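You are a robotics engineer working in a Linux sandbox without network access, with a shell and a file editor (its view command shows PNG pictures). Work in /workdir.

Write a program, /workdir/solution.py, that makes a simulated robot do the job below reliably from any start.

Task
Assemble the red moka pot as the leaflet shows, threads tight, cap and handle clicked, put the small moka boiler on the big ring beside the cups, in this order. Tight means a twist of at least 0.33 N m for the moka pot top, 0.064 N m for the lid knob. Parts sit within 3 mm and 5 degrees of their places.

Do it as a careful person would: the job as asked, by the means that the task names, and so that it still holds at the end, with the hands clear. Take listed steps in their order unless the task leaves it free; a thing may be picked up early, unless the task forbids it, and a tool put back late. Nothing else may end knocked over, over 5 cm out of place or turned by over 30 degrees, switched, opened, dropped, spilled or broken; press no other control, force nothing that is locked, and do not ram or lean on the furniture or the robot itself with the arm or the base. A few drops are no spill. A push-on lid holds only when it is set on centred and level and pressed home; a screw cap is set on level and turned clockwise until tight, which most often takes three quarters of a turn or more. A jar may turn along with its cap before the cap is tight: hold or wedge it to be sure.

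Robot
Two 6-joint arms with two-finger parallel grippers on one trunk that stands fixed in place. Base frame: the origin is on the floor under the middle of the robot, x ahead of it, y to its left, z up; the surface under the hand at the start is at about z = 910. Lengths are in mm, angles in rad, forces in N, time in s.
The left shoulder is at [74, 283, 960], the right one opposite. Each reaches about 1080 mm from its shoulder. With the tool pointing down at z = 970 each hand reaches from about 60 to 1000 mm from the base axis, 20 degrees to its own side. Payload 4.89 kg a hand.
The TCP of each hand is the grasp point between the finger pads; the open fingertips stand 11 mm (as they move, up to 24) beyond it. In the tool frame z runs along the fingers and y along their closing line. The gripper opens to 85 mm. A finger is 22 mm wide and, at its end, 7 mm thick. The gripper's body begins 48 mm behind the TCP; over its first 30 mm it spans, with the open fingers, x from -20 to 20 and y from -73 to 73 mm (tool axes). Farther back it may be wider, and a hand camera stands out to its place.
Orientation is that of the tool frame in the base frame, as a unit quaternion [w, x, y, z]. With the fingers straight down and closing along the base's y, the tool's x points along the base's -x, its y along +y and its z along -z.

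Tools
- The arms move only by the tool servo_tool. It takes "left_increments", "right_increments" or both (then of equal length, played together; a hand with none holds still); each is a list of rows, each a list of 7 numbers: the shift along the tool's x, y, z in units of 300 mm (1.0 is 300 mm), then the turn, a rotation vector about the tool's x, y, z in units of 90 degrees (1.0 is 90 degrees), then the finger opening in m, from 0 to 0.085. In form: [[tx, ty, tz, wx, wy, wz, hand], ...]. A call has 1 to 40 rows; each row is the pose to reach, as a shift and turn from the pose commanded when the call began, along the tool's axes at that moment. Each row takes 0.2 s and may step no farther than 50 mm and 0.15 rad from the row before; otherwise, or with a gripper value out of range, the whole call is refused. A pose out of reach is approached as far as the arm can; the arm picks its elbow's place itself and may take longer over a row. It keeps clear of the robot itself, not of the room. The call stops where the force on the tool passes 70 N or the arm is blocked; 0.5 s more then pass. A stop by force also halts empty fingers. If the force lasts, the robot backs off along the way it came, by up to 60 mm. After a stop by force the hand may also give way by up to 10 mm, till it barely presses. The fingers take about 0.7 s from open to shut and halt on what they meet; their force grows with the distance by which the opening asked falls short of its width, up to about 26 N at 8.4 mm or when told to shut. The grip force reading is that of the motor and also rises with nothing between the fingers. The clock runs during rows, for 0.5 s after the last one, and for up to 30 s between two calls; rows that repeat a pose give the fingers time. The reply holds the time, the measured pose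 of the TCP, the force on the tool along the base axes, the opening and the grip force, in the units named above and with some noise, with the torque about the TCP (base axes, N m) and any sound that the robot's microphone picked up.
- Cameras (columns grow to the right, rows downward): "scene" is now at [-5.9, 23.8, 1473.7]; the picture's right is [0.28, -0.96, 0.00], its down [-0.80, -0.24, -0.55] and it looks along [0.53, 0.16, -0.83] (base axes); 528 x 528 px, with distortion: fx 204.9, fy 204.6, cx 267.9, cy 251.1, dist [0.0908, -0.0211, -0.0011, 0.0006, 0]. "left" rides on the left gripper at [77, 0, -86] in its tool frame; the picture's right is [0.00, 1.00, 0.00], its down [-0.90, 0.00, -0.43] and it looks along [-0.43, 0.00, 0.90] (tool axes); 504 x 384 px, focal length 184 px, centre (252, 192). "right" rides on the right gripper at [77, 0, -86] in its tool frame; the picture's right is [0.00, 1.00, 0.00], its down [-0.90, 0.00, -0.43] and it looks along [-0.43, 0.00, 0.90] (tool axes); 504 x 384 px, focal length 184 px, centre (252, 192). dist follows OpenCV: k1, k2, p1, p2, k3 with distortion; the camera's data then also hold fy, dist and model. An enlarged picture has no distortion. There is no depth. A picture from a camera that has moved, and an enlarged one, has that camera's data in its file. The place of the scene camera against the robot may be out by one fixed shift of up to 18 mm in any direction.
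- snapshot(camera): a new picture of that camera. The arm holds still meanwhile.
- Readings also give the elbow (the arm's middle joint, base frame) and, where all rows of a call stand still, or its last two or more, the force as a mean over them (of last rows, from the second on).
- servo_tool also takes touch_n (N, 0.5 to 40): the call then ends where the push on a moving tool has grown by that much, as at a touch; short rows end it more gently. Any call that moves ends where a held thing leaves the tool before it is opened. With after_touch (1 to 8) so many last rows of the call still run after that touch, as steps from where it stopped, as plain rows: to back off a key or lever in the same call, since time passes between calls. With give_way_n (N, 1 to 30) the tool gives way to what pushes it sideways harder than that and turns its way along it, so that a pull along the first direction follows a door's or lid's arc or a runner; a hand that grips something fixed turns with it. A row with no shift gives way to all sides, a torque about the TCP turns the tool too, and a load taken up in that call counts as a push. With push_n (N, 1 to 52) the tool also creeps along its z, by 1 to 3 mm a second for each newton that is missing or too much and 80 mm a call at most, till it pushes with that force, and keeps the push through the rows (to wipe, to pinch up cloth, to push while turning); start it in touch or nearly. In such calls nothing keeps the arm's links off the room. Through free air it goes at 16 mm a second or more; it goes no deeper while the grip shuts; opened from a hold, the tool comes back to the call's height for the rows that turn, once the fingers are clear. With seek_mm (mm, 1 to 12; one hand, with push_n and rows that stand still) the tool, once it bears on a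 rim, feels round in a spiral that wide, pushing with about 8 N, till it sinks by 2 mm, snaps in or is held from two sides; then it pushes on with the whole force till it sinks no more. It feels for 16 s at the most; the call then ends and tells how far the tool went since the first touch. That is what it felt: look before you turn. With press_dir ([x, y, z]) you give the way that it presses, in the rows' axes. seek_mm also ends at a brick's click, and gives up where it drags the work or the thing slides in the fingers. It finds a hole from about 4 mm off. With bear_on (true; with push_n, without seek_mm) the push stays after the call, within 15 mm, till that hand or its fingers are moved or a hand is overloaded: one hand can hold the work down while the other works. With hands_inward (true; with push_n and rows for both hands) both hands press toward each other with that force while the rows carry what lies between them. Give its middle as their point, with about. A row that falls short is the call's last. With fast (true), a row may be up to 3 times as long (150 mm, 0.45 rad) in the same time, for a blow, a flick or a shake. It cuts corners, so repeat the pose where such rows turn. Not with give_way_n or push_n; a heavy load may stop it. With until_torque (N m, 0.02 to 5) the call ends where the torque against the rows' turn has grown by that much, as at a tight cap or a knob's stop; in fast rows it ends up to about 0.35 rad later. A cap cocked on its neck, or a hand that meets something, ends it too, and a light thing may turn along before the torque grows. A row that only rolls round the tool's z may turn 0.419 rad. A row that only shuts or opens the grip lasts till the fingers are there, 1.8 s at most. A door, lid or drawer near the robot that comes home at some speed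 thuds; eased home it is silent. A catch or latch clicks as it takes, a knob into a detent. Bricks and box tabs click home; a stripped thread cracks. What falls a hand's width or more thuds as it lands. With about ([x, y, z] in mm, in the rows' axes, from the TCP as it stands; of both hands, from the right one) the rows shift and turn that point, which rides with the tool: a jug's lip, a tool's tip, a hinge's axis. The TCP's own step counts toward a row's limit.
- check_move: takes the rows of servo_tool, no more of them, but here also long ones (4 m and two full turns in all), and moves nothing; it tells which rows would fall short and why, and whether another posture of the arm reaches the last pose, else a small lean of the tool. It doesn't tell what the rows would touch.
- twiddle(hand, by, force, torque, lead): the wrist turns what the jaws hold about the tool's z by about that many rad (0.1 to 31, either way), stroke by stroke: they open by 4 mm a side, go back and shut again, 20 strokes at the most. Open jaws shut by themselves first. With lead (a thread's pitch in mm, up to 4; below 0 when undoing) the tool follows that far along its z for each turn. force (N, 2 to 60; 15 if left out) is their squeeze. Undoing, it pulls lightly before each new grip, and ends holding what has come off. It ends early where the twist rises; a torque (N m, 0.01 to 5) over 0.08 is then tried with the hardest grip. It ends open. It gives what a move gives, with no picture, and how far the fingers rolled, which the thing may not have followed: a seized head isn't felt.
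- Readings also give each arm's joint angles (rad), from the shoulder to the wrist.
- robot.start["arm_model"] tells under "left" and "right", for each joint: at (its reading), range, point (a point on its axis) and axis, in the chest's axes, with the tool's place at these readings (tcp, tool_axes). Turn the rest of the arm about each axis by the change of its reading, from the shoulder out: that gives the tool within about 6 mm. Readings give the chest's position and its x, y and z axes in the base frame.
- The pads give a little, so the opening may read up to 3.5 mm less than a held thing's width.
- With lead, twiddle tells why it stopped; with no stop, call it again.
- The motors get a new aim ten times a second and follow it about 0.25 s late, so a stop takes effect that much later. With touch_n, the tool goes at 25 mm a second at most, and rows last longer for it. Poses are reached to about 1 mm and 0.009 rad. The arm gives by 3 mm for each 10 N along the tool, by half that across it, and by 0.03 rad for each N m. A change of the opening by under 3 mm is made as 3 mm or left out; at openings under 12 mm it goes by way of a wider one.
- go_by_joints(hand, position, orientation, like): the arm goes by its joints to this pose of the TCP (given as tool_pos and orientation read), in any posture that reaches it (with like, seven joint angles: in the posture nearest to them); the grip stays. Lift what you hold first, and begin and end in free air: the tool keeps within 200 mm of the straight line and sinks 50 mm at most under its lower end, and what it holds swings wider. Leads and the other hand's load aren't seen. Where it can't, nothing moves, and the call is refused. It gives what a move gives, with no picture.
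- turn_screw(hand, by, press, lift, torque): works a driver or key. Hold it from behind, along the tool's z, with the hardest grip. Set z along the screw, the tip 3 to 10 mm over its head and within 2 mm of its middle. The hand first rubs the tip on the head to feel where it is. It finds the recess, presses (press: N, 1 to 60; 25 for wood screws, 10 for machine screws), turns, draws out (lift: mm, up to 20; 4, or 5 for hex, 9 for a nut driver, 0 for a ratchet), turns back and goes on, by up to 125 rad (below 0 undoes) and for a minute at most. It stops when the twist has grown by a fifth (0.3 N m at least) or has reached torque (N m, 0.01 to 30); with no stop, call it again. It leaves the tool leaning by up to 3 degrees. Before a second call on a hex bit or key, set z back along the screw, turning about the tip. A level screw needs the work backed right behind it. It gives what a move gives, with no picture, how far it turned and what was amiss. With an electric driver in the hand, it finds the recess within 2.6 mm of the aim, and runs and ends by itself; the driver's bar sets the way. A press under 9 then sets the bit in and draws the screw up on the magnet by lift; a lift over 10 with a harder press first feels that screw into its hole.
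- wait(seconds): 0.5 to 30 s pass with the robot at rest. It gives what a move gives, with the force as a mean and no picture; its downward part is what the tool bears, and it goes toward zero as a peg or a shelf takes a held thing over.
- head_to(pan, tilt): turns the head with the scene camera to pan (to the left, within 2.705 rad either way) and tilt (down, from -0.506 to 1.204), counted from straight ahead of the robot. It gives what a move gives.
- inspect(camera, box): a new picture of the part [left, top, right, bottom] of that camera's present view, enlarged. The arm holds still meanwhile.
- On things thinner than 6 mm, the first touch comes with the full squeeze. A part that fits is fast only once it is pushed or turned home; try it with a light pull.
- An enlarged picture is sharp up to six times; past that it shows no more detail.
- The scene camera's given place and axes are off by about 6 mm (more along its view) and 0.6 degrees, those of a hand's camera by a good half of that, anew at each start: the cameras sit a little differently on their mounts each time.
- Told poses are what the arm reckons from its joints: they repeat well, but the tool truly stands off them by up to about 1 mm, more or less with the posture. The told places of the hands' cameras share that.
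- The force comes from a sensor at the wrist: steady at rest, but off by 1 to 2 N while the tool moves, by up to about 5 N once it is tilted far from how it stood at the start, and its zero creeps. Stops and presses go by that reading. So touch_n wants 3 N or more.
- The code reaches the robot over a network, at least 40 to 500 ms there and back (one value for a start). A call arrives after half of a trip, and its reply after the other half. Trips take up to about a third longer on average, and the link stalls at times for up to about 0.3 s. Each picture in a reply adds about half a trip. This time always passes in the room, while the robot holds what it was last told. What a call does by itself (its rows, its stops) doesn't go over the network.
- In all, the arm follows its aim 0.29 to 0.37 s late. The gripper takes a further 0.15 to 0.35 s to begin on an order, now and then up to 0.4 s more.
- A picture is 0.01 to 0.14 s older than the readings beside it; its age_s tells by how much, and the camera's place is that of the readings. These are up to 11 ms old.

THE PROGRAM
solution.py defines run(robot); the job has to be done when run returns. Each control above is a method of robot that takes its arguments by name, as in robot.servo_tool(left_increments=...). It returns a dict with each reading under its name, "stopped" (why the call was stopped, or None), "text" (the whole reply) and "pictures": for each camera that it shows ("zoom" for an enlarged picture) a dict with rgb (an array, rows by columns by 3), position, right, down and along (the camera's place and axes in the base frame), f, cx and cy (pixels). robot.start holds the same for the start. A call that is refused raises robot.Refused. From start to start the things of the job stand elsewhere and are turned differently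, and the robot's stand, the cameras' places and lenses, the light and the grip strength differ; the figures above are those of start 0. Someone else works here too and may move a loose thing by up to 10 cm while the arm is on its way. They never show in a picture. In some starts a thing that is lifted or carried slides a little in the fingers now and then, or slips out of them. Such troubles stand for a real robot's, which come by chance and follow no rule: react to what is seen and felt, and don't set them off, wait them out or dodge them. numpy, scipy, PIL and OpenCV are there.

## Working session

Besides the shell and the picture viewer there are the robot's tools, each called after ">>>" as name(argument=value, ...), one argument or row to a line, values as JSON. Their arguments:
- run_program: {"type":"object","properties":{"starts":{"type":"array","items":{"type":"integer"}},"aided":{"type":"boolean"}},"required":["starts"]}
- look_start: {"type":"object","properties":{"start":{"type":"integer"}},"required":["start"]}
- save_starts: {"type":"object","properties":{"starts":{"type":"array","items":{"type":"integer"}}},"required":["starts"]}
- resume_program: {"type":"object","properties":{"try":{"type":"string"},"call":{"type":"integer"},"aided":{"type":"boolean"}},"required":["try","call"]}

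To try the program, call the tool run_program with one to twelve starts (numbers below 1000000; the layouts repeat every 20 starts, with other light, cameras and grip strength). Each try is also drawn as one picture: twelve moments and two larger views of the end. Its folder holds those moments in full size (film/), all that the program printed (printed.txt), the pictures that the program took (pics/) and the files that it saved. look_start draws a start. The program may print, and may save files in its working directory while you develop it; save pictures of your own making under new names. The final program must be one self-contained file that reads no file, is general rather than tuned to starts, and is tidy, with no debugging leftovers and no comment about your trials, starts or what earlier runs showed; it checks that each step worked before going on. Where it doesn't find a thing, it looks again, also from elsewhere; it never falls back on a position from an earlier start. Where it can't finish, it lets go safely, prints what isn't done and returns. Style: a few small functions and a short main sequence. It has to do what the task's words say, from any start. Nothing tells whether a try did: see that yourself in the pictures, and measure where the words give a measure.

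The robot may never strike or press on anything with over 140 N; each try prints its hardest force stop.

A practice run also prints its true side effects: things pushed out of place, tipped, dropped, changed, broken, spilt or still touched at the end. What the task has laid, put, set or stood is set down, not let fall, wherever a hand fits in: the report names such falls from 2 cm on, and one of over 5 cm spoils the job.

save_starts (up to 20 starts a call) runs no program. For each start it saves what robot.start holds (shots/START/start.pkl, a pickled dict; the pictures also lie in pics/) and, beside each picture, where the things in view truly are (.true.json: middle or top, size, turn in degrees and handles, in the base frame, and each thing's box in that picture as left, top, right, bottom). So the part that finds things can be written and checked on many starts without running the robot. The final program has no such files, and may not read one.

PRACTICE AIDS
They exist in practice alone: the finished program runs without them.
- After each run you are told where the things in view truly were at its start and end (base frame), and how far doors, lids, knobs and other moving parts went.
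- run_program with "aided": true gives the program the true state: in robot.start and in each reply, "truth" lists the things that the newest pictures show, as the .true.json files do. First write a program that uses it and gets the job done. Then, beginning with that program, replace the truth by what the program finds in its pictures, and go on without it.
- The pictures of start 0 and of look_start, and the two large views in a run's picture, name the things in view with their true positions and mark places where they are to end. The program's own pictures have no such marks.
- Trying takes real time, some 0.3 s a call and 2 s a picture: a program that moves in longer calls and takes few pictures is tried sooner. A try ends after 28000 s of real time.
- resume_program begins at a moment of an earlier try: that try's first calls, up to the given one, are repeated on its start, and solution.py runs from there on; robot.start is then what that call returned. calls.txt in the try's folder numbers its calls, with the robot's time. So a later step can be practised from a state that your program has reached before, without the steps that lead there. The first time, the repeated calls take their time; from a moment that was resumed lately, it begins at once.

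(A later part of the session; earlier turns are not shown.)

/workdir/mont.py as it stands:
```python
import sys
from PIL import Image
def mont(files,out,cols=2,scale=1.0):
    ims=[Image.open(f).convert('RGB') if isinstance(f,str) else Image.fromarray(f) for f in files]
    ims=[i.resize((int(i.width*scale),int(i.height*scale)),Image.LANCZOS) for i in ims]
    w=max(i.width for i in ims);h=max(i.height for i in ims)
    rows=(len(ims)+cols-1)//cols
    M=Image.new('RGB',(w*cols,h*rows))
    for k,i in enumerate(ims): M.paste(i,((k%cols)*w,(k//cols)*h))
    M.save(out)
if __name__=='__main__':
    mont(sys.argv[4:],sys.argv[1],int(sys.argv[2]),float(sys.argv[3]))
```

```bash
cd /workdir && cat fin/f_arm.py; cat dev_log.py; cat rs.sh; cat mk2.sh; cat t_body.py
```

```text
# ---------------------------------------------------------------- the arms

CAMERA = Pose([77, 0, -86], turn(Y * -0.443) @ np.c_[Y, -X, Z])
FOCAL, IMAGE = 184.4, np.array([504, 384])
WIDE_BOX = [110, 0, 394, 216]   # the part of a hand camera's view that the fingers leave free
WRIST = 242     # behind the TCP
ROLL_LIMIT = 2.98
PAN_LIMIT = -0.92   # farther outward, the shoulder's housing swings out to the counter's edge
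HOVER = 50


def hand_points(opening):
    """Points on the outside of the gripper and its camera, in the tool frame."""
    end, half = finger_reach(max(0, opening - 12)), opening / 2
    finger = np.array([(11, half, end), (11, half + 7, end), (11, half + 13.5, end - 7), (14, half + 18, end - 37),
                       (20, 63 + opening / 8.5, -48), (20, 0, -48)])
    finger = np.concatenate([np.linspace(a, b, 4) for a, b in zip(finger, finger[1:])])
    return np.concatenate([*(finger * (x, y, 1) for x in (-1, 0, 1) for y in (-1, 1)),
                           list(itertools.product((-58, 45, 75, 107), (-25, 0, 25), (-76, -120))),
                           *(55 * circle(8) - Z * z for z in (110, 200))])


class Arm:
    def __init__(self, robot, side, scene):
        self.robot, self.side, self.scene = robot, side, scene
        self.mirror = np.array([1, 1 if side == "right" else -1, 1])
        self.base = np.array([60, -420, 960]) * self.mirror
        self.home = Pose((520, -640, 1300) if side == "right" else (420, 560, 1300), DOWN)
        self.other_shoulder = np.array([170, 293]) * self.mirror[:2]
        self.mount, self.white = np.zeros(6), 0.0
        self.load = None    # the part in the hand, and its pose in the tool frame
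        self.free_force = 0.0
        self.read(robot.start)
        self.aim, self.asked = self.tool, min(85, self.opening)     # what the arm was last told

    def read(self, reply):
        w, x, y, z = reply[self.side + "_orientation"]
        self.tool = Pose(reply[self.side + "_tool_pos"], Rotation.from_quat([x, y, z, w]).as_matrix())
        self.force, self.torque = (np.array(reply[f"{self.side}_ft_{name}"]) for name in ("force", "torque"))
        self.opening = reply[self.side + "_opening"]

    def call(self, control, **arguments):
        try:
            reply = control(**arguments)
        except self.robot.Refused as refusal:
            raise Trouble(str(refusal)) from None
        self.scene.snapped |= bool(re.search("heard:.*(snap|click)", reply["text"]))
        return reply

    def held(self):
        return self.tool @ self.load[1]

    def holds_bar(self):
        """Whether the hand has the handle by its bar, not by its socket."""
        return self.load[0] is HANDLE and abs(self.load[1].R[1, 0]) > 0.7

    # ---- reach and room

    def posture(self, tool):
        """Last joint's angle, which falls while tightening, and points along the arm; None if out of reach."""
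        z, x = tool.axis * self.mirror, tool.R[:, 0] * self.mirror
        wrist = (tool.p - self.base) * self.mirror - WRIST * z
        if length(wrist[:2]) < 220:
            return None
        pan = math.atan2(wrist[1], wrist[0]) - math.asin(134 / length(wrist[:2]))
        ahead, aside = turn(Z * pan).T[:2]
        link = unit(np.cross(z, aside))
        end = wrist - 100 * link - 134 * aside
        if pan < PAN_LIMIT or not 200 < length(end) < 806:
            return None
        bend = math.acos((length(end) ** 2 + 425 ** 2 - 392 ** 2) / (2 * 425 * length(end)))
        elbow = 425 * turn(aside * -bend) @ unit(end)
        points = np.concatenate([np.linspace(elbow, end, 7), [wrist - 100 * link, wrist]])
        roll = math.atan2(-x @ np.cross(z, link), -x @ link) * -self.mirror[1]
        return roll, points * self.mirror + self.base

    def reaches(self, tool):
        posture = self.posture(tool)
        return bool(posture) and abs(posture[0]) < ROLL_LIMIT and length(tool.p[:2] - self.other_shoulder) > 260

    def within_reach(self, tool):
        """The pose, or the nearest one at its height that the arm reaches."""
        outward = (tool.p - self.base) * (1, 1, 0)
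        for shift in range(0, 300, 10):
            moved = tool + shift * (unit(unit(outward) + X) if length(outward) < 550 else -unit(outward))
            if self.posture(moved):
                return moved
        raise Trouble(f"the {self.side} arm cannot reach {tool.p.round()}")

    def body(self, tool, opening):
        """Points on the hand and on the underside of the arm."""
        links = self.posture(self.within_reach(tool))[1]
        flanks = (links[:, None] + 55 * circle(6) - 45 * Z).reshape(-1, 3)
        return np.r_[tool(hand_points(opening)), links - 55 * Z, flanks]

    def laden(self, tool):
        """The same, with what the hand holds."""
        load = (tool @ self.load[1])(self.load[0].shape.corners) if self.load else np.zeros((0, 3))
        return np.r_[self.body(tool, self.asked), load]

    def choose(self, options, opening, without=()):
        """Of options (penalty, tool pose, ...), the one in reach that leaves the hand most room, with its cost."""
        tight, wide = self.scene.heights(without), self.scene.heights(without, 12)

        def cost(penalty, tool):
            points = self.body(tool, opening)
            return (penalty + 3 * max(0, self.scene.overlap(tight, points) + 1) + 2 * self.scene.crowding(points)
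                    + 0.2 * np.clip(self.scene.overlap(wide, points), 0, 15)
                    + 0.1 * length(turn_vector(self.tool.R.T @ tool.R)))

        return min(((cost(penalty, tool), tool, *rest) for penalty, tool, *rest in options
                    if self.reaches(tool) and self.reaches(tool.back(HOVER))),
                   key=lambda option: option[0], default=(math.inf, None, None))

    # ---- moves

    def play(self, poses, **options):
        """One call through the poses; tells whether a touch or a torque that options ask for ended it."""
        rows = [[*(step.p / 300), *(turn_vector(step.R) / (math.pi / 2)), self.asked / 1000]
                for step in (self.aim.inverse() @ pose for pose in poses)]
        reply = self.call(self.robot.servo_tool, **{self.side + "_increments": rows}, **options)
        self.read(reply)
        self.reckon(poses[-1])
        stopped = reply["stopped"]
        if stopped and "left the tool" in stopped:
            raise self.dropped()
        if stopped and not options:
            raise Trouble(stopped)
        return bool(stopped)

    def reckon(self, goal):
        """Rows count from the commanded pose; the tool stands within about 1 mm of it unless it was held up."""
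        off = goal.inverse() @ self.tool
        shift, twist = (np.where(abs(error) > limit, error, error * gain)
                        for error, limit, gain in ((off.p, 1.6, 0.3), (turn_vector(off.R), 0.02, 0.1)))
        self.aim = goal @ Pose(shift, turn(twist))

    def unload(self):
        """Books what the hand held as lying where it is now."""
        thing = self.load[0]
        self.scene.things[thing], self.load = self.held(), None
        return thing

    def dropped(self):
        if self.load:
            self.scene.lose(self.unload())
        return Trouble("the thing has slipped out of the fingers")

    def path(self, start, goal, step):
        """Poses along a straight line, turning the way round that the last joint allows."""
        vector = turn_vector(start.R.T @ goal.R)

        def at(t, spin=0.0):
            return Pose(start.p + (goal.p - start.p) * t, start.R @ turn(vector * t) @ turn(Z * spin * t))

        rolls = np.unwrap([posture[0] for t in np.linspace(0, 1, 12) if (posture := self.posture(at(t)))] or [0])
        spin = math.copysign(math.tau, rolls[-1]) if abs(rolls[-1]) > math.pi else 0.0
        angle = length(vector + spin * Z) + (length(vector[:2]) / 2 if spin else 0)
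        count = max(1, math.ceil(length(goal.p - start.p) / step), math.ceil(angle / 0.14))
        return [at((k + 1) / count, spin) for k in range(count)]

    def follow(self, stations, step=48, **options):
        poses = [pose for start, goal in zip([self.aim, *stations], stations) for pose in self.path(start, goal, step)]
        poses += [] if options else stations[-1:]
        return any(self.play(poses[k:k + 30], **options) for k in range(0, len(poses), 30))

    def move(self, goal, step=45, **options):
        return self.follow([goal], step, **options)

    def settle(self, goal, step=20):
        """Goes to goal as closely as the joints allow."""
        for _ in range(4):
            self.move(goal, step)
            if length(self.tool.p - goal.p) < 1 and length(turn_vector(self.tool.R.T @ goal.R)) < 0.012:
                return
        if length(self.tool.p - goal.p) > 2.5:
            raise Trouble(f"the {self.side} arm does not get to {goal.p.round()}")

    def feel(self, way, touch=4, slow=8):
        """Goes straight by way, creeping for the last slow mm, unless it touches something; tells if it did."""
        end, self.free_force = self.aim + way, self.force[2]
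        if length(way) > slow + 2 and self.move(end + unit(way) * -slow, 5, touch_n=touch):
            return True
        return self.move(end, 2, touch_n=touch)

    def roll(self, angle, count, **options):
        """Turns clockwise on the spot, in count steps."""
        self.play([self.aim @ Pose(R=turn(Z * angle * (k + 1) / count)) for k in range(count)], **options)

    def ease(self):
        """Takes the push off what the hand bears on."""
        for _ in range(4):
            if (push := self.force[2] - self.free_force) > 4:
                self.move(self.aim + Z * 0.35 * push, 5)

    def grip(self, opening):
        self.asked = min(85, max(0, opening))
        self.play([self.aim])

    def close_on(self, tool, width, squeeze, approach):
        """Comes in along the fingers from approach mm back, and grips."""
        self.settle(tool.back(approach))
        if self.feel(tool.p - self.aim.p):
            if length(tool.p - self.tool.p) > 3:
                raise Trouble("the fingers land on something")
            self.move(self.aim.back(1.5))
        self.grip(width - squeeze)
        if not -7 < self.opening - width < 4:
            self.grip(width + 12)
            raise Trouble("the fingers do not close on the thing as they should")

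    def release(self, opening):
        """Lets go of what stands on something, and draws the fingers out."""
        self.ease()
        pose, thing = self.held(), self.unload()
        self.grip(opening)
        depth = ((self.tool(Z * finger_reach(self.opening)) - pose(thing.shape.corners)) @ self.tool.axis).max()
        self.move(self.aim.back(max(depth, 0) + 15), 15)

    def put_down(self):
        """Lowers the held thing onto what is just below it, and lets go."""
        thing = self.load[0]
        if not self.feel(Z * -45, slow=45):
            raise Trouble(f"the {thing.name} finds no ground")
        self.release(thing.width + 10)

    def withdraw(self):
        """Backs out of whatever the hand was at."""
        if self.tool.p[2] < 1130:
            self.move(self.within_reach(self.aim + Z * 2 * self.load[0].lift if self.load else self.aim.back(45)), 15)

    def upright(self):
        """The tool's orientation, pointing straight down."""
        return swing(self.aim.axis, -Z) @ self.aim.R

    def route(self, goal, bow, heights):
        """The cost and the stations of a way to goal that is bowed sideways and rises over what stands there."""
        line, aside = [self.aim, *self.path(self.aim, goal, 35)], bow * np.cross(Z, unit(goal.p - self.aim.p))
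        steps = np.arange(len(line))
        poses = [self.within_reach(pose + aside * math.sin(math.pi * k / steps[-1])) for k, pose in enumerate(line)]
        needs = np.array([self.scene.overlap(heights, self.laden(pose)) for pose in poses])
        rises = (needs - 28 * (abs(steps[:, None] - steps) - 1).clip(0)).max(1).clip(0)
        cost = rises.sum() + abs(bow) + 15 * self.scene.cluttered([pose.p for pose in poses]).sum()
        return cost, [self.within_reach(pose + Z * rise) for pose, rise in zip(poses, rises)]

    def travel(self, goal, opening=None):
        """Goes to goal, clear of everything that stands on the way; with a load, round it rather than over it."""
        heights = self.scene.ceiling(bool(self.load))
        bows = (0, 50, -50, 90, -90) if self.load and length((goal.p - self.aim.p)[:2]) > 150 else (0,)
        first, *stations = min((self.route(goal, bow, heights) for bow in bows), key=lambda route: route[0])[1]
        if length(first.p - self.aim.p) > 3:
            self.move(first)
        self.asked = self.asked if opening is None else min(85, opening)
        stations += [stations[-1], goal] if length(stations[-1].p - goal.p) > 0.1 else []
        self.follow(stations, 20 if self.load else 48)

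    def ferry(self, goal, height):
        """Carries a tall load slowly and so low that it would land upright; puts it down if it bumps or sags."""
        loaded = self.force[2]
        for station in self.route(goal, 0, self.scene.heights(margin=18) + height)[1]:
            if self.move(station, 5, touch_n=5) or self.force[2] > loaded + 3:
                self.put_down()
                raise Trouble("the load has touched something on the way")

    def parked(self):
        return length(self.tool.p - self.home.p) < 10

    def park(self):
        if not self.parked():
            self.travel(self.home)

    # ---- looks

    def picture(self, box):
        return self.call(self.robot.inspect, camera=self.side, box=[float(edge) for edge in box])["pictures"]["zoom"]

    def view(self, picture):
        return View(picture, self.mount, self.white, (self.tool, self.opening))

    def look(self, point, size):
        """An enlarged view, size mm high, round point."""
        x, y, depth = (self.tool @ CAMERA).inverse()(point)
        half = np.clip(size * FOCAL / depth / IMAGE[1], 1 / 6, 0.9) * IMAGE / 2
        centre = np.clip(IMAGE / 2 + FOCAL * np.array([x, y]) / depth, half, IMAGE - half)
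        return self.view(self.picture([*(centre - half), *(centre + half)]))

    def sightlines(self, point, R):
        """Free poses with orientation R from which the camera sees point, each with its ray and a cost."""
        heights, others = self.scene.ceiling(), self.scene.heights(self.scene.things_at(point), 0)
        for x, y in itertools.product((-0.12, -0.45, 0.2), (-0.45, 0, 0.45)):
            ray = R @ unit((x, y, 1))
            hidden = np.clip(self.scene.overlap(others, point - np.outer(range(25, 150, 5), ray)) / 5 + 1, 0, 3)
            for far in range(190, 390, 25):
                tool = Pose(point - ray * far - R @ CAMERA.p, R)
                if self.reaches(tool) and self.scene.overlap(heights, self.laden(tool)) < 0:
                    yield ray, far * (1 + hidden + abs(x + 0.12) * (2.5 if self.load else 1)), tool
                    break

    def viewpoints(self, point, R=DOWN):
        """Two poses that see point from well apart, if there are any; the tool leans outward from R if need be."""
        outward, lines = unit((point - self.base) * (1, 1, 0)), []
        for lean in 0, 0.3, 0.6:
            if len(lines) < 3:
                lines += self.sightlines(point, swing(-Z, lean * outward - Z) @ R)
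        pair = max(itertools.combinations(lines, 2), default=(),
                   key=lambda pair: length(pair[0][0] - pair[1][0]) / (pair[0][1] + pair[1][1]))
        return sorted((tool for *_, tool in pair), key=lambda tool: length(tool.p - self.tool.p))

    def look_twice(self, point, size, R=DOWN):
        views = []
        for tool in self.viewpoints(point, R):
            self.travel(tool)
            views.append(self.look(point, size))
        if not views:
            raise Trouble(f"the {self.side} arm cannot look at {point.round()}")
        return views


import pickle, time, sys, traceback
np.set_printoptions(precision=2, suppress=True, linewidth=200)
NAMES={'boiler':'small moka boiler','pot':'small moka boiler','funnel':'moka pot funnel','sieve':'sieve insert','coffee pad':'coffee pad','gasket':'rubber gasket','filter disc':'filter disc','top':'moka pot top','cap':'splash cap','handle':'moka pot handle','lid':'moka pot lid','knob':'lid knob','lid with its knob':'moka pot lid'}
LOG=[]; TRUTH={}; WHEN={}; COUNT=[0,0,0]; TRACE=open('trace.txt','w'); T0=time.time()
def say(*a): print('  #',*a,file=TRACE,flush=True)
_print=print
def print(*a,**k):
    _print(*a,**k)
    if 'file' not in k: _print('## ',*a,file=TRACE,flush=True)
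class Spy:
    def __init__(s,robot): s.r=robot; s.start=robot.start; s.Refused=robot.Refused; s.note(robot.start)
    def note(s,r):
        t=r.get('truth') or []
        for x in (t['things'] if isinstance(t,dict) else t):
            o=TRUTH.get(x['name'])
            if o and 'leaflet' in x['name'] and (o['centre'],o['yaw'])!=(x['centre'],x['yaw']): print('MOVED',x['name'],x['centre'],x['yaw'],'calls',WHEN[x['name']],COUNT[1])
            TRUTH[x['name']]=x; WHEN[x['name']]=COUNT[1]
    def __getattr__(s,k):
        def call(**kw):
            fake=None
            if k=='servo_tool' and 'at' in FAKE:
                key,rows=next(iter(kw.items()))
                if np.abs(np.array(rows)[:,:3]@np.array(CUR[0].aim.R).T)[:,:2].max()>0.05:
                    n=min(len(rows)-1,36,int(FAKE.pop('at')*len(rows))); rows=[list(x) for x in rows[:n+3]]
                    for x in rows[n:]: x[6]=min(0.085,x[6]+0.026)
                    kw[key]=rows; fake=FAKE['now']=1
            r=getattr(s.r,k)(**kw); COUNT[1]+=1; s.note(r)
            if fake: r['stopped']='the held thing left the tool'
            if k=='inspect': r['pictures']['zoom']['n']=COUNT[0]; COUNT[0]+=1
            h=kw.get('camera') or ('left' if 'left_increments' in kw else 'right')
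            e=' | '.join(x for x in r['text'].split('\n') if not x.startswith(('clock','left_','right_','chest','head pan')) and 'joints allow' not in x)
            if k=='servo_tool': print(COUNT[1],r['clock'],h[0],len(kw[h+'_increments']),' '.join(f'{a}={b}' for a,b in kw.items() if 'incr' not in a),r[h+'_tool_pos'],'F',r[h+'_ft_force'],'T',r[h+'_ft_torque'],'g',r[h+'_opening'],r[h+'_grasp_force'],'J6',r[h+'_joint angles'][-1],e[:150],file=TRACE,flush=True)
            else: print(COUNT[1],k,h,COUNT[0]-1,file=TRACE,flush=True)
            return r
        return call
_init=View.__init__
def _vinit(self,picture,*a,**k): _init(self,picture,*a,**k); self.n=picture.get('n')
View.__init__=_vinit
def vdump(v): return dict(n=v.n,eye=v.eye,axes=v.axes,f=v.f,centre=v.centre,white=v.white,hand=v.hand and (v.hand[0].p,v.hand[0].R,v.hand[1]))
def record(kind,name,views,pose,score,**more):
    LOG.append(dict(kind=kind,name=name,views=[vdump(v) for v in views],p=pose.p,R=pose.R,score=score,call=COUNT[1],truth=TRUTH.get(NAMES.get(name,name)),**more))
    pickle.dump(LOG,open('log.pkl','wb'))
def tr(name):
    n=NAMES.get(name,name); t=TRUTH.get(n)
    return f"true {t['centre'][:2]} foot {t['centre'][2]-t['size'][2]/2} tilt {t['tilt']} yaw {t['yaw']}"+('' if WHEN[n]>=COUNT[1]-6 else ' (old)') if t else ''
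_fit=fit
def fit(shape,views,pose,spread,axes=None,**k):
    q,sc=_fit(shape,views,pose,spread,axes,**k)
    if k.get('starts')!=8:
        f=sys._getframe(1); c=f.f_code.co_name; L=f.f_locals
        if c in ('fit_thing','fit_in_hand'): c=f.f_back.f_code.co_name
        thing=L.get('thing') or L.get('part') or (Thing('ring',RING) if c=='measure_ring' else HANDLE)
        if c=='measure_seat': thing=thing.host
        A=np.eye(3) if axes is None else axes
        say(f'{c} {thing.name} {sc:.2f} at',q.p.round(1),'d',(A.T@(q.p-pose.p)).round(1),'rot',np.degrees(A.T@turn_vector(q.R@pose.R.T)).round(1),f'tilt {math.degrees(q.tilt):.1f} yaw {math.degrees(math.atan2(q.R[1,0],q.R[0,0])):.0f}',tr(thing.name))
        record(c,thing.name,views,q,sc,p0=pose.p,R0=pose.R,built=COUNT[2])
    return q,sc
_find=find
def find(scene,things,views):
    t=time.time(); _find(scene,things,views)
    record('survey','all',views,Pose(),0,T=dict(TRUTH),things=[x.name for x in things],found={k.name:(v.p,v.R) for k,v in scene.things.items()})
    for x in things:
        q=scene.things.get(x); say('find',x.name,q and (q.p.round(1),round(math.degrees(q.tilt))),tr(x.name))
    say('find took',round(time.time()-t))
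_cand=candidates
def candidates(scene,thing,views,area,by_colour):
    t=time.time(); c=_cand(scene,thing,views,area,by_colour)
    record('cand',thing.name,views,Pose(),0,area=area)
    say('candidates',thing.name,[(q.p.round(),round(math.degrees(q.tilt))) for q in c[:5]],tr(thing.name),'took',round(time.time()-t)); return c
_drop=Arm.dropped
def _dr(self):
    if self.load: print('slip',self.load[0].name,self.held().p.round(),'fake' if FAKE.pop('now',0) else 'REAL')
    return _drop(self)
Arm.dropped=_dr
FAKE={}; SLIPS={}; CUR=[]
_travel=Arm.travel
def _tv(self,goal,*a,**k):
    CUR[:]=[self]
    if self.load and self.load[0].name in SLIPS and length((goal.p-self.aim.p)[:2])>30:
        FAKE['at']=SLIPS.pop(self.load[0].name)
    try: _travel(self,goal,*a,**k)
    finally: FAKE.pop('at',0)
Arm.travel=_tv
def traced(cls,name):
    f=getattr(cls,name)
    def g(self,*a,**k):
        if cls is Job: COUNT[2]=len(self.built)
        say('>',name,*[getattr(x,'name',getattr(x,'side','')) for x in a],f'real {time.time()-T0:.0f} cpu {time.process_time():.0f}')
        return f(self,*a,**k)
    setattr(cls,name,g)
for _n in ('install','take','put_in','see_on_pot','see_on_counter','measure_seat','hand_over','click','screw','regrip','set_down','carry','look_for'): traced(Job,_n)
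_release=Arm.release
def _rel(self,o): say('release',self.load[0].name,'foot',self.held().p.round(1),'tilt',round(math.degrees(self.held().tilt),1)); _release(self,o)
Arm.release=_rel
class Abort(BaseException): pass
ATTEMPTS=8; OVER=[0]; STATE=None; HOOK=None
_over=Job.look_over
def _ov(self,*a,**k):
    OVER[0]+=1
    if OVER[0]>3: raise Abort('too many surveys')
    return _over(self,*a,**k)
Job.look_over=_ov
def key(t): return 'pot' if t.name=='pot' else ([*PARTS,*CUPS,LEAFLET,COVER].index(t))
_persist=Job.persist
def _ps(self,step,*a):
    global STATE
    tag=a[0].name.replace(' ','') if a else step.__name__
    if STATE:
        if tag!=STATE['tag']: return
        S=STATE; STATE=None; self.built=list(PARTS[:S['n']]) if tag!='g' else [*PARTS[:9],COVER]; self.pot=assembly(self.built) if S['n']>1 else BOILER
        self.scene.floor,self.scene.clutter=S['floor'].astype(np.float32),S['clutter'].astype(np.float32)/255; self.ring=Pose(*S['ring']); self.scene.fence_off(self.ring.p)
        for k,v in S['things'].items(): self.things[self.pot if k=='pot' else [*PARTS,*CUPS,LEAFLET,COVER][k]]=Pose(*v)
        for arm,(m,w,aim,asked) in zip(self.arms,S['arms']): arm.mount,arm.white,arm.aim,arm.asked=m,w,Pose(*aim),asked
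        COUNT[1]=S['call']
        if HOOK: HOOK(self)
    if self.ring: pickle.dump(dict(tag=tag,call=COUNT[1],n=len(self.built),floor=self.scene.floor.astype(np.int16),clutter=(self.scene.clutter*255).astype(np.uint8),ring=(self.ring.p,self.ring.R),
        things={key(k):(v.p,v.R) for k,v in self.things.items()},arms=[(x.mount,x.white,(x.aim.p,x.aim.R),x.asked) for x in self.arms]),open(f'state_{tag}.pkl','wb'))
    def loud(*a):
        try: return step(*a)
        except Trouble: raise
        except Exception: print('CRASH',traceback.format_exc()[-700:]); raise
    return _persist(self,loud,*a)
Job.persist=_ps
_run=run
def run(robot):
    try: _run(Spy(robot))
    except Abort as e: print('abort',e)
    except Exception: print(traceback.format_exc()[-900:])
    print('real',round(time.time()-T0),'cpu',round(time.process_time()))

#!/bin/bash
# rs.sh RUN TAG [extra dev files]: builds a solution that goes on from that state
R=$1; T=$2; shift 2
python3 - <<P
import pickle,zlib,base64
b=open('runs/$R/state_$T.pkl','rb').read(); print('resume $R call',pickle.loads(b)['call'])
open('dev_state.py','w').write('import zlib,base64\nSTATE=pickle.loads(zlib.decompress(base64.b64decode(%r)))\n'%base64.b64encode(zlib.compress(b)))
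P
./mk2.sh dev_log.py dev_state.py "$@"
#!/bin/bash
cat fin/[a-y]_*.py "$@" > solution.py; python3 -c "exec(open('solution.py').read())"
exec(open('/workdir/off.py').read())
import time
full=assembly(PARTS)
cover=[s for p in (LID,KNOB) for s in p.shape.placed(p.seat)]
body=Shape(*(s for p in PARTS[6:9] for s in p.shape.placed(p.seat)),hiders=cover+BOILER.shape.solids)
for pat in sys.argv[1:]:
  last=None
  for e in entries(pat,name='pot'):
    if e.get('built')==11 and e['kind'] in('fit_anyhow','see_on_counter','check_hold') and last!=(e['run'],e['call']):
        last=(e['run'],e['call']); p0=Pose(e['p0'],e['R0'])
        if p0.tilt>0.1: continue
        t=time.time()
        q,s=fit(body,e['V'],p0,(3,3,3,.15,.15,.02))
        print(e['run'],e['call'],e['kind'],f"full {e['score']:.2f} body {s:.2f}",'d foot',(q.p-e['pose'].p).round(1),'d top',(q(Z*120)-e['pose'](Z*120)).round(1),f'tilt {math.degrees(e["pose"].tilt):.1f} {math.degrees(q.tilt):.1f}',f'{time.time()-t:.1f}s',flush=True)
```

```bash
cd /workdir && ls runs | tail -30 && cat runs/047_start125/printed.txt | tail -30 && grep -n -e '> carry' runs/047_start125/trace.txt | head; cat off.py; cat tr.sh; cat dev_x1.py; cat dev_slip.py
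```

```text
043_start35
043_start36
045_start100
045_start101
045_start102
045_start103
045_start104
045_start105
045_start106
045_start107
045_start108
045_start109
045_start110
045_start111
046_start106
047_start112
047_start113
047_start114
047_start115
047_start116
047_start117
047_start118
047_start119
047_start124
047_start125
047_start129
047_start136
048_start125
049_start125
050_start119
Trouble: the load has touched something on the way
Trouble: the pot is not in the middle of the ring
Trouble: the pot is not where it was seen
Trouble: the pot is not to be seen
Trouble: the pot is not where it was seen
Trouble: the pot is not where it was seen
abort too many surveys
real 1986 cpu 361
778:  # > carry real 1273 cpu 90
821:  # > carry real 1358 cpu 115
879:  # > carry real 1533 cpu 160
899:  # > carry real 1567 cpu 177
982:  # > carry real 1707 cpu 228
1077:  # > carry real 1868 cpu 293
1120:  # > carry real 1977 cpu 358
import glob,pickle,sys,json
from PIL import Image
from mont import mont
exec('\n'.join(open(f).read() for f in sorted(glob.glob('/workdir/fin/[a-y]_*.py'))))
np.set_printoptions(precision=2,suppress=True,linewidth=200)
BY={p.name:p for p in PARTS}
def mkview(d,files):
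    v=View.__new__(View); v.eye,v.axes,v.f,v.centre,v.white=d['eye'],d['axes'],d['f'],d['centre'],d['white']
    v.hand=d['hand'] and (Pose(*d['hand'][:2]),d['hand'][2]); v.rgb=np.array(Image.open(files[d['n']]).convert('RGB')); return v
def entries(pattern,kind=None,name=None):
    for run in sorted(glob.glob('/workdir/runs/'+pattern)):
        if not glob.glob(run+'/log.pkl'): continue
        files=sorted(glob.glob(run+'/pics/*_zoom.png'),key=lambda f:int(f.split('/')[-1].split('_')[0]))
        for e in pickle.load(open(run+'/log.pkl','rb')):
            if kind in (None,e['kind']) and name in (None,e['name']):
                e['V']=[mkview(d,files) for d in e['views']]; e['pose']=Pose(e['p'],e['R']); e['run']=run.split('/')[-1]; yield e
def overlay(shape,v,pose,tag='',n=80):
    im=(255*(v.rgb/255.)**0.75).astype(np.uint8); o=Outline(shape,[v],pose)
    for q in (v.project(o.pivot+o.seen[0][1]) if o.seen else []): cv2.circle(im,(int(round(q[0])),int(round(q[1]))),1,(0,255,0),-1)
    cv2.putText(im,tag,(5,22),0,.7,(255,255,0),2); return im
#!/bin/bash
# tr.sh RUN FROM TO : a part of the trace
awk -v a="$2" -v b="$3" '$0~a{f=1} f&&$0~b&&!($0~a){exit} f' runs/$1/trace.txt | sed 's/stopped in row/STOP/; s/the force on the tool changed by as much as was asked.*//; s/the commanded pose.*//; s/stops so far: [0-9]*, the hardest at [0-9]* N//' | cut -c1-${W:-190}

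def HOOK(job):
    for a in job.arms: a.aim=a.tool; a.asked=a.opening

_run2=run
def run(robot):
    r=np.random.default_rng(int(robot.start['pictures']['scene']['rgb'].sum())%100000)
    names=['funnel','sieve','coffee pad','gasket','filter disc','top','cap','handle','lid','knob']
    for n in r.choice(names,3,replace=False): SLIPS[str(n)]=round(float(r.uniform(0.05,0.9)),2)
    print('fake',SLIPS)
    _run2(robot)
```

```bash
cd /workdir && awk '/> carry/{f=1} f' runs/047_start125/trace.txt | grep -v -e genexpr -e inspect | cut -c1-220 | grep -e '#' | head -70
```

```text
  # > carry real 1273 cpu 90
  # measure_ring ring 0.58 at [ 696.1 -245.7  912.5] d [-0.4  0.1  1. ] rot [0. 0. 0.] tilt 0.0 yaw 0 
  # > take pot  right  real 1282 cpu 91
  # fit_anyhow pot 0.33 at [421.   12.  909.2] d [-1.2  7.   0.1] rot [2.8 1.3 0. ] tilt 3.2 yaw 179 true [422.0, 8.0] foot 910.0 tilt 0 yaw -172.0
  # fit_anyhow pot 0.43 at [421.5   5.5 909.4] d [ 0.6 -6.5  0.2] rot [-2.4 -0.2 -1.3] tilt 1.1 yaw 177 true [422.0, 8.0] foot 910.0 tilt 0 yaw -172.0
  # fit_anyhow pot 0.33 at [421.   12.  909.3] d [-1.2  7.   0.1] rot [2.8 1.3 0. ] tilt 3.1 yaw 179 true [422.0, 8.0] foot 910.0 tilt 0 yaw -172.0
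  # fit_anyhow pot 0.43 at [421.5   5.5 909.4] d [ 0.5 -6.5  0.1] rot [-2.4 -0.1 -1.3] tilt 1.1 yaw 177 true [422.0, 8.0] foot 910.0 tilt 0 yaw -172.0
  # locate pot 0.43 at [421.7   5.5 909.4] d [ 0.1 -0.   0. ] rot [ 0.  -0.1 -0. ] tilt 1.0 yaw 177 true [422.0, 8.0] foot 910.0 tilt 0 yaw -172.0
  # locate pot 0.43 at [421.7   5.3 909.4] d [ 0.  -0.2  0. ] rot [-0.1 -0.  -0.1] tilt 1.0 yaw 177 true [422.0, 8.0] foot 910.0 tilt 0 yaw -172.0
  # check_hold pot 0.43 at [424.4   4.6 914.6] d [-2.9 -0.3 -0.3] rot [-0.2 -0.9 -1. ] tilt 0.6 yaw 178 true [422.0, 7.0] foot 915.0 tilt 1 yaw -172.0
  # check_hold pot 0.42 at [424.5   4.5 914.6] d [-3.  -0.3 -0.3] rot [-0.2 -0.9 -1. ] tilt 0.6 yaw 178 true [422.0, 7.0] foot 915.0 tilt 1 yaw -172.0
  # > set_down right  real 1333 cpu 115
  # release pot foot [523.5 -86.1 927.7] tilt 0.2
##  Trouble: the load has touched something on the way
  # > carry real 1358 cpu 115
  # measure_ring ring 0.56 at [ 696.  -245.6  912.3] d [-0.1  0.1 -0.1] rot [0. 0. 0.] tilt 0.0 yaw 0 
  # > take pot  right  real 1363 cpu 115
  # fit_anyhow pot 0.21 at [525.9 -83.4 919. ] d [ 2.4  2.7 -8.7] rot [-0.5 -3.  -0. ] tilt 3.1 yaw 179 true [521.0, -83.0] foot 911.0 tilt 3 yaw -171.0
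  # fit_anyhow pot 0.34 at [523.9 -86.  911.7] d [-2.  -2.5 -7.3] rot [0.1 0.2 0.4] tilt 2.9 yaw 179 true [521.0, -83.0] foot 911.0 tilt 3 yaw -171.0
  # fit_anyhow pot 0.20 at [529.5 -91.3 921.6] d [ 6.  -5.1 -6.1] rot [-0.8 -4.7  0. ] tilt 4.9 yaw 179 true [521.0, -83.0] foot 911.0 tilt 3 yaw -171.0
  # fit_anyhow pot 0.33 at [524.  -86.  911.8] d [-5.5  5.3 -9.8] rot [0.4 2.  0.4] tilt 2.9 yaw 179 true [521.0, -83.0] foot 911.0 tilt 3 yaw -171.0
  # locate pot 0.30 at [523.8 -85.9 911.9] d [-0.1  0.1  0.3] rot [0. 0. 0.] tilt 2.9 yaw 179 true [521.0, -83.0] foot 911.0 tilt 3 yaw -171.0
  # locate pot 0.30 at [523.8 -86.1 911.9] d [-0.  -0.2  0. ] rot [ 0.   0.  -0.2] tilt 2.8 yaw 179 true [521.0, -83.0] foot 911.0 tilt 3 yaw -171.0
  # check_hold pot 0.28 at [525.1 -86.2 919.9] d [ 1.2  0.1 -1.1] rot [-0.2  0.8  0. ] tilt 3.7 yaw 179 true [521.0, -84.0] foot 918.0 tilt 3 yaw -171.0
  # check_hold pot 0.25 at [516.2 -87.5 924. ] d [-7.4  1.5 -5.6] rot [-1.  -3.6 -0.1] tilt 1.4 yaw 179 true [521.0, -84.0] foot 918.0 tilt 3 yaw -171.0
  # > set_down right  real 1451 cpu 141
  # check_hold pot 0.27 at [ 697.8 -246.2  922.1] d [ 1.6 -0.6 -1.2] rot [-0.1  1.  -0. ] tilt 1.0 yaw 165 true [695.0, -243.0] foot 920.0 tilt 0 yaw 175.0
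  # check_hold pot 0.29 at [ 690.7 -244.1  929. ] d [-5.7 -0.8 -8.1] rot [ 0.  -3.3 -0.1] tilt 3.3 yaw 165 true [695.0, -243.0] foot 920.0 tilt 0 yaw 175.0
  # release pot foot [ 696.2 -246.3  912.3] tilt 0.2
  # fit_anyhow pot 0.23 at [ 696.5 -246.1  908.8] d [ 0.3  0.2 -3.5] rot [ 0.4  0.2 -0. ] tilt 0.3 yaw 165 true [695.0, -243.0] foot 912.0 tilt 0 yaw 175.0
  # fit_anyhow pot 0.23 at [ 696.1 -246.2  908.7] d [-0.5 -0.1 -0.1] rot [-0.1  0.2  0.5] tilt 0.4 yaw 175 true [695.0, -243.0] foot 912.0 tilt 0 yaw 175.0
  # fit_anyhow pot 0.27 at [ 727.9 -255.2  917.9] d [31.7 -8.9  5.6] rot [ -3.2 -11.8   0. ] tilt 12.3 yaw 165 true [695.0, -243.0] foot 912.0 tilt 0 yaw 175.0
  # fit_anyhow pot 0.31 at [ 727.3 -255.2  917.8] d [-0.5  0.  -0.2] rot [-0.   0.2  0.2] tilt 12.1 yaw 19 true [695.0, -243.0] foot 912.0 tilt 0 yaw 175.0
##  Trouble: the pot is not in the middle of the ring
  # > carry real 1533 cpu 160
  # measure_ring ring 0.42 at [ 696.2 -245.7  912.5] d [ 0.2 -0.1  0.2] rot [0. 0. 0.] tilt 0.0 yaw 0 
  # > take pot  right  real 1539 cpu 160
  # fit_anyhow pot 0.29 at [ 727.7 -254.7  918.2] d [0.3 0.5 0.4] rot [ 0.1 -0.1  0. ] tilt 12.2 yaw 19 true [695.0, -243.0] foot 912.0 tilt 0 yaw 175.0
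  # fit_anyhow pot 0.26 at [ 727.9 -254.6  918.2] d [0.3 0.  0. ] rot [ 0.1 -0.1 -0.4] tilt 12.2 yaw -168 true [695.0, -243.0] foot 912.0 tilt 0 yaw 175.0
  # fit_anyhow pot 0.29 at [ 727.7 -254.7  918.2] d [0.3 0.5 0.4] rot [ 0.  -0.1  0. ] tilt 12.2 yaw 19 true [695.0, -243.0] foot 912.0 tilt 0 yaw 175.0
  # fit_anyhow pot 0.26 at [ 728.  -254.7  918.2] d [0.3 0.  0. ] rot [ 0.1 -0.1 -0.4] tilt 12.3 yaw -168 true [695.0, -243.0] foot 912.0 tilt 0 yaw 175.0
##  Trouble: the pot is not where it was seen
  # > carry real 1567 cpu 177
  # > look_for pot real 1567 cpu 177
  # > see_on_counter pot   real 1573 cpu 177
  # candidates pot [] true [695.0, -243.0] foot 912.0 tilt 0 yaw 175.0 took 4
  # > see_on_counter pot   real 1624 cpu 182
  # candidates pot [(array([ 696., -247.,  912.]), 0), (array([ 842., -452.,  912.]), 13)] true [695.0, -243.0] foot 912.0 tilt 0 yaw 175.0 took 13
  # see_on_counter pot 0.22 at [ 695.4 -246.4  912.6] d [-0.6  0.1  0.7] rot [ 0.   0.3 -0. ] tilt 0.4 yaw 164 true [695.0, -243.0] foot 912.0 tilt 0 yaw 175.0
  # see_on_counter pot 0.23 at [ 695.5 -246.1  912.5] d [ 0.1  0.3 -0. ] rot [ 0.1 -0.   0.2] tilt 0.3 yaw 164 true [695.0, -243.0] foot 912.0 tilt 0 yaw 175.0
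  # see_on_counter pot 0.05 at [ 840.2 -487.4  918.9] d [ -2.1 -35.2   6.7] rot [-18.5   0.4  -4. ] tilt 18.9 yaw -90 true [695.0, -243.0] foot 912.0 tilt 0 yaw 175.0
##  Trouble: the pot is not to be seen
  # > carry real 1707 cpu 228
  # > look_for pot real 1707 cpu 228
  # > see_on_counter pot   real 1715 cpu 229
  # candidates pot [] true [695.0, -243.0] foot 912.0 tilt 0 yaw 175.0 took 3
  # > see_on_counter pot   real 1769 cpu 232
  # candidates pot [(array([ 696., -247.,  912.]), 0)] true [695.0, -243.0] foot 912.0 tilt 0 yaw 175.0 took 12
  # see_on_counter pot 0.21 at [ 695.4 -246.5  912.1] d [-0.2  0.3 -0.1] rot [-0.   0.1 -0. ] tilt 0.4 yaw 164 true [695.0, -243.0] foot 912.0 tilt 0 yaw 175.0
  # see_on_counter pot 0.22 at [ 695.4 -245.8  911.7] d [-0.   0.7 -0.4] rot [0.3 0.  0.9] tilt 0.3 yaw 165 true [695.0, -243.0] foot 912.0 tilt 0 yaw 175.0
  # measure_ring ring 0.42 at [ 696.2 -245.6  912.5] d [-0.1  0.1 -0.1] rot [0. 0. 0.] tilt 0.0 yaw 0 
  # > take pot  right  real 1837 cpu 275
  # fit_anyhow pot 0.26 at [ 726.6 -254.4  918.2] d [-0.7  0.7  0.2] rot [-0.2 -0.1 -0. ] tilt 12.2 yaw 133 true [695.0, -243.0] foot 912.0 tilt 0 yaw 175.0
  # fit_anyhow pot 0.25 at [ 727.  -254.5  918.2] d [ 0.4 -0.1  0. ] rot [-0.1 -0.1  0.1] tilt 12.4 yaw -43 true [695.0, -243.0] foot 912.0 tilt 0 yaw 175.0
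  # fit_anyhow pot 0.26 at [ 726.6 -254.4  918.2] d [-0.7  0.7  0.2] rot [-0.2 -0.1 -0. ] tilt 12.2 yaw 133 true [695.0, -243.0] foot 912.0 tilt 0 yaw 175.0
  # fit_anyhow pot 0.25 at [ 727.  -254.5  918.2] d [ 0.4 -0.1  0. ] rot [-0.1 -0.2  0.1] tilt 12.4 yaw -43 true [695.0, -243.0] foot 912.0 tilt 0 yaw 175.0
##  Trouble: the pot is not where it was seen
  # > carry real 1868 cpu 293
  # > look_for pot real 1868 cpu 293
  # > see_on_counter pot   real 1875 cpu 293
```

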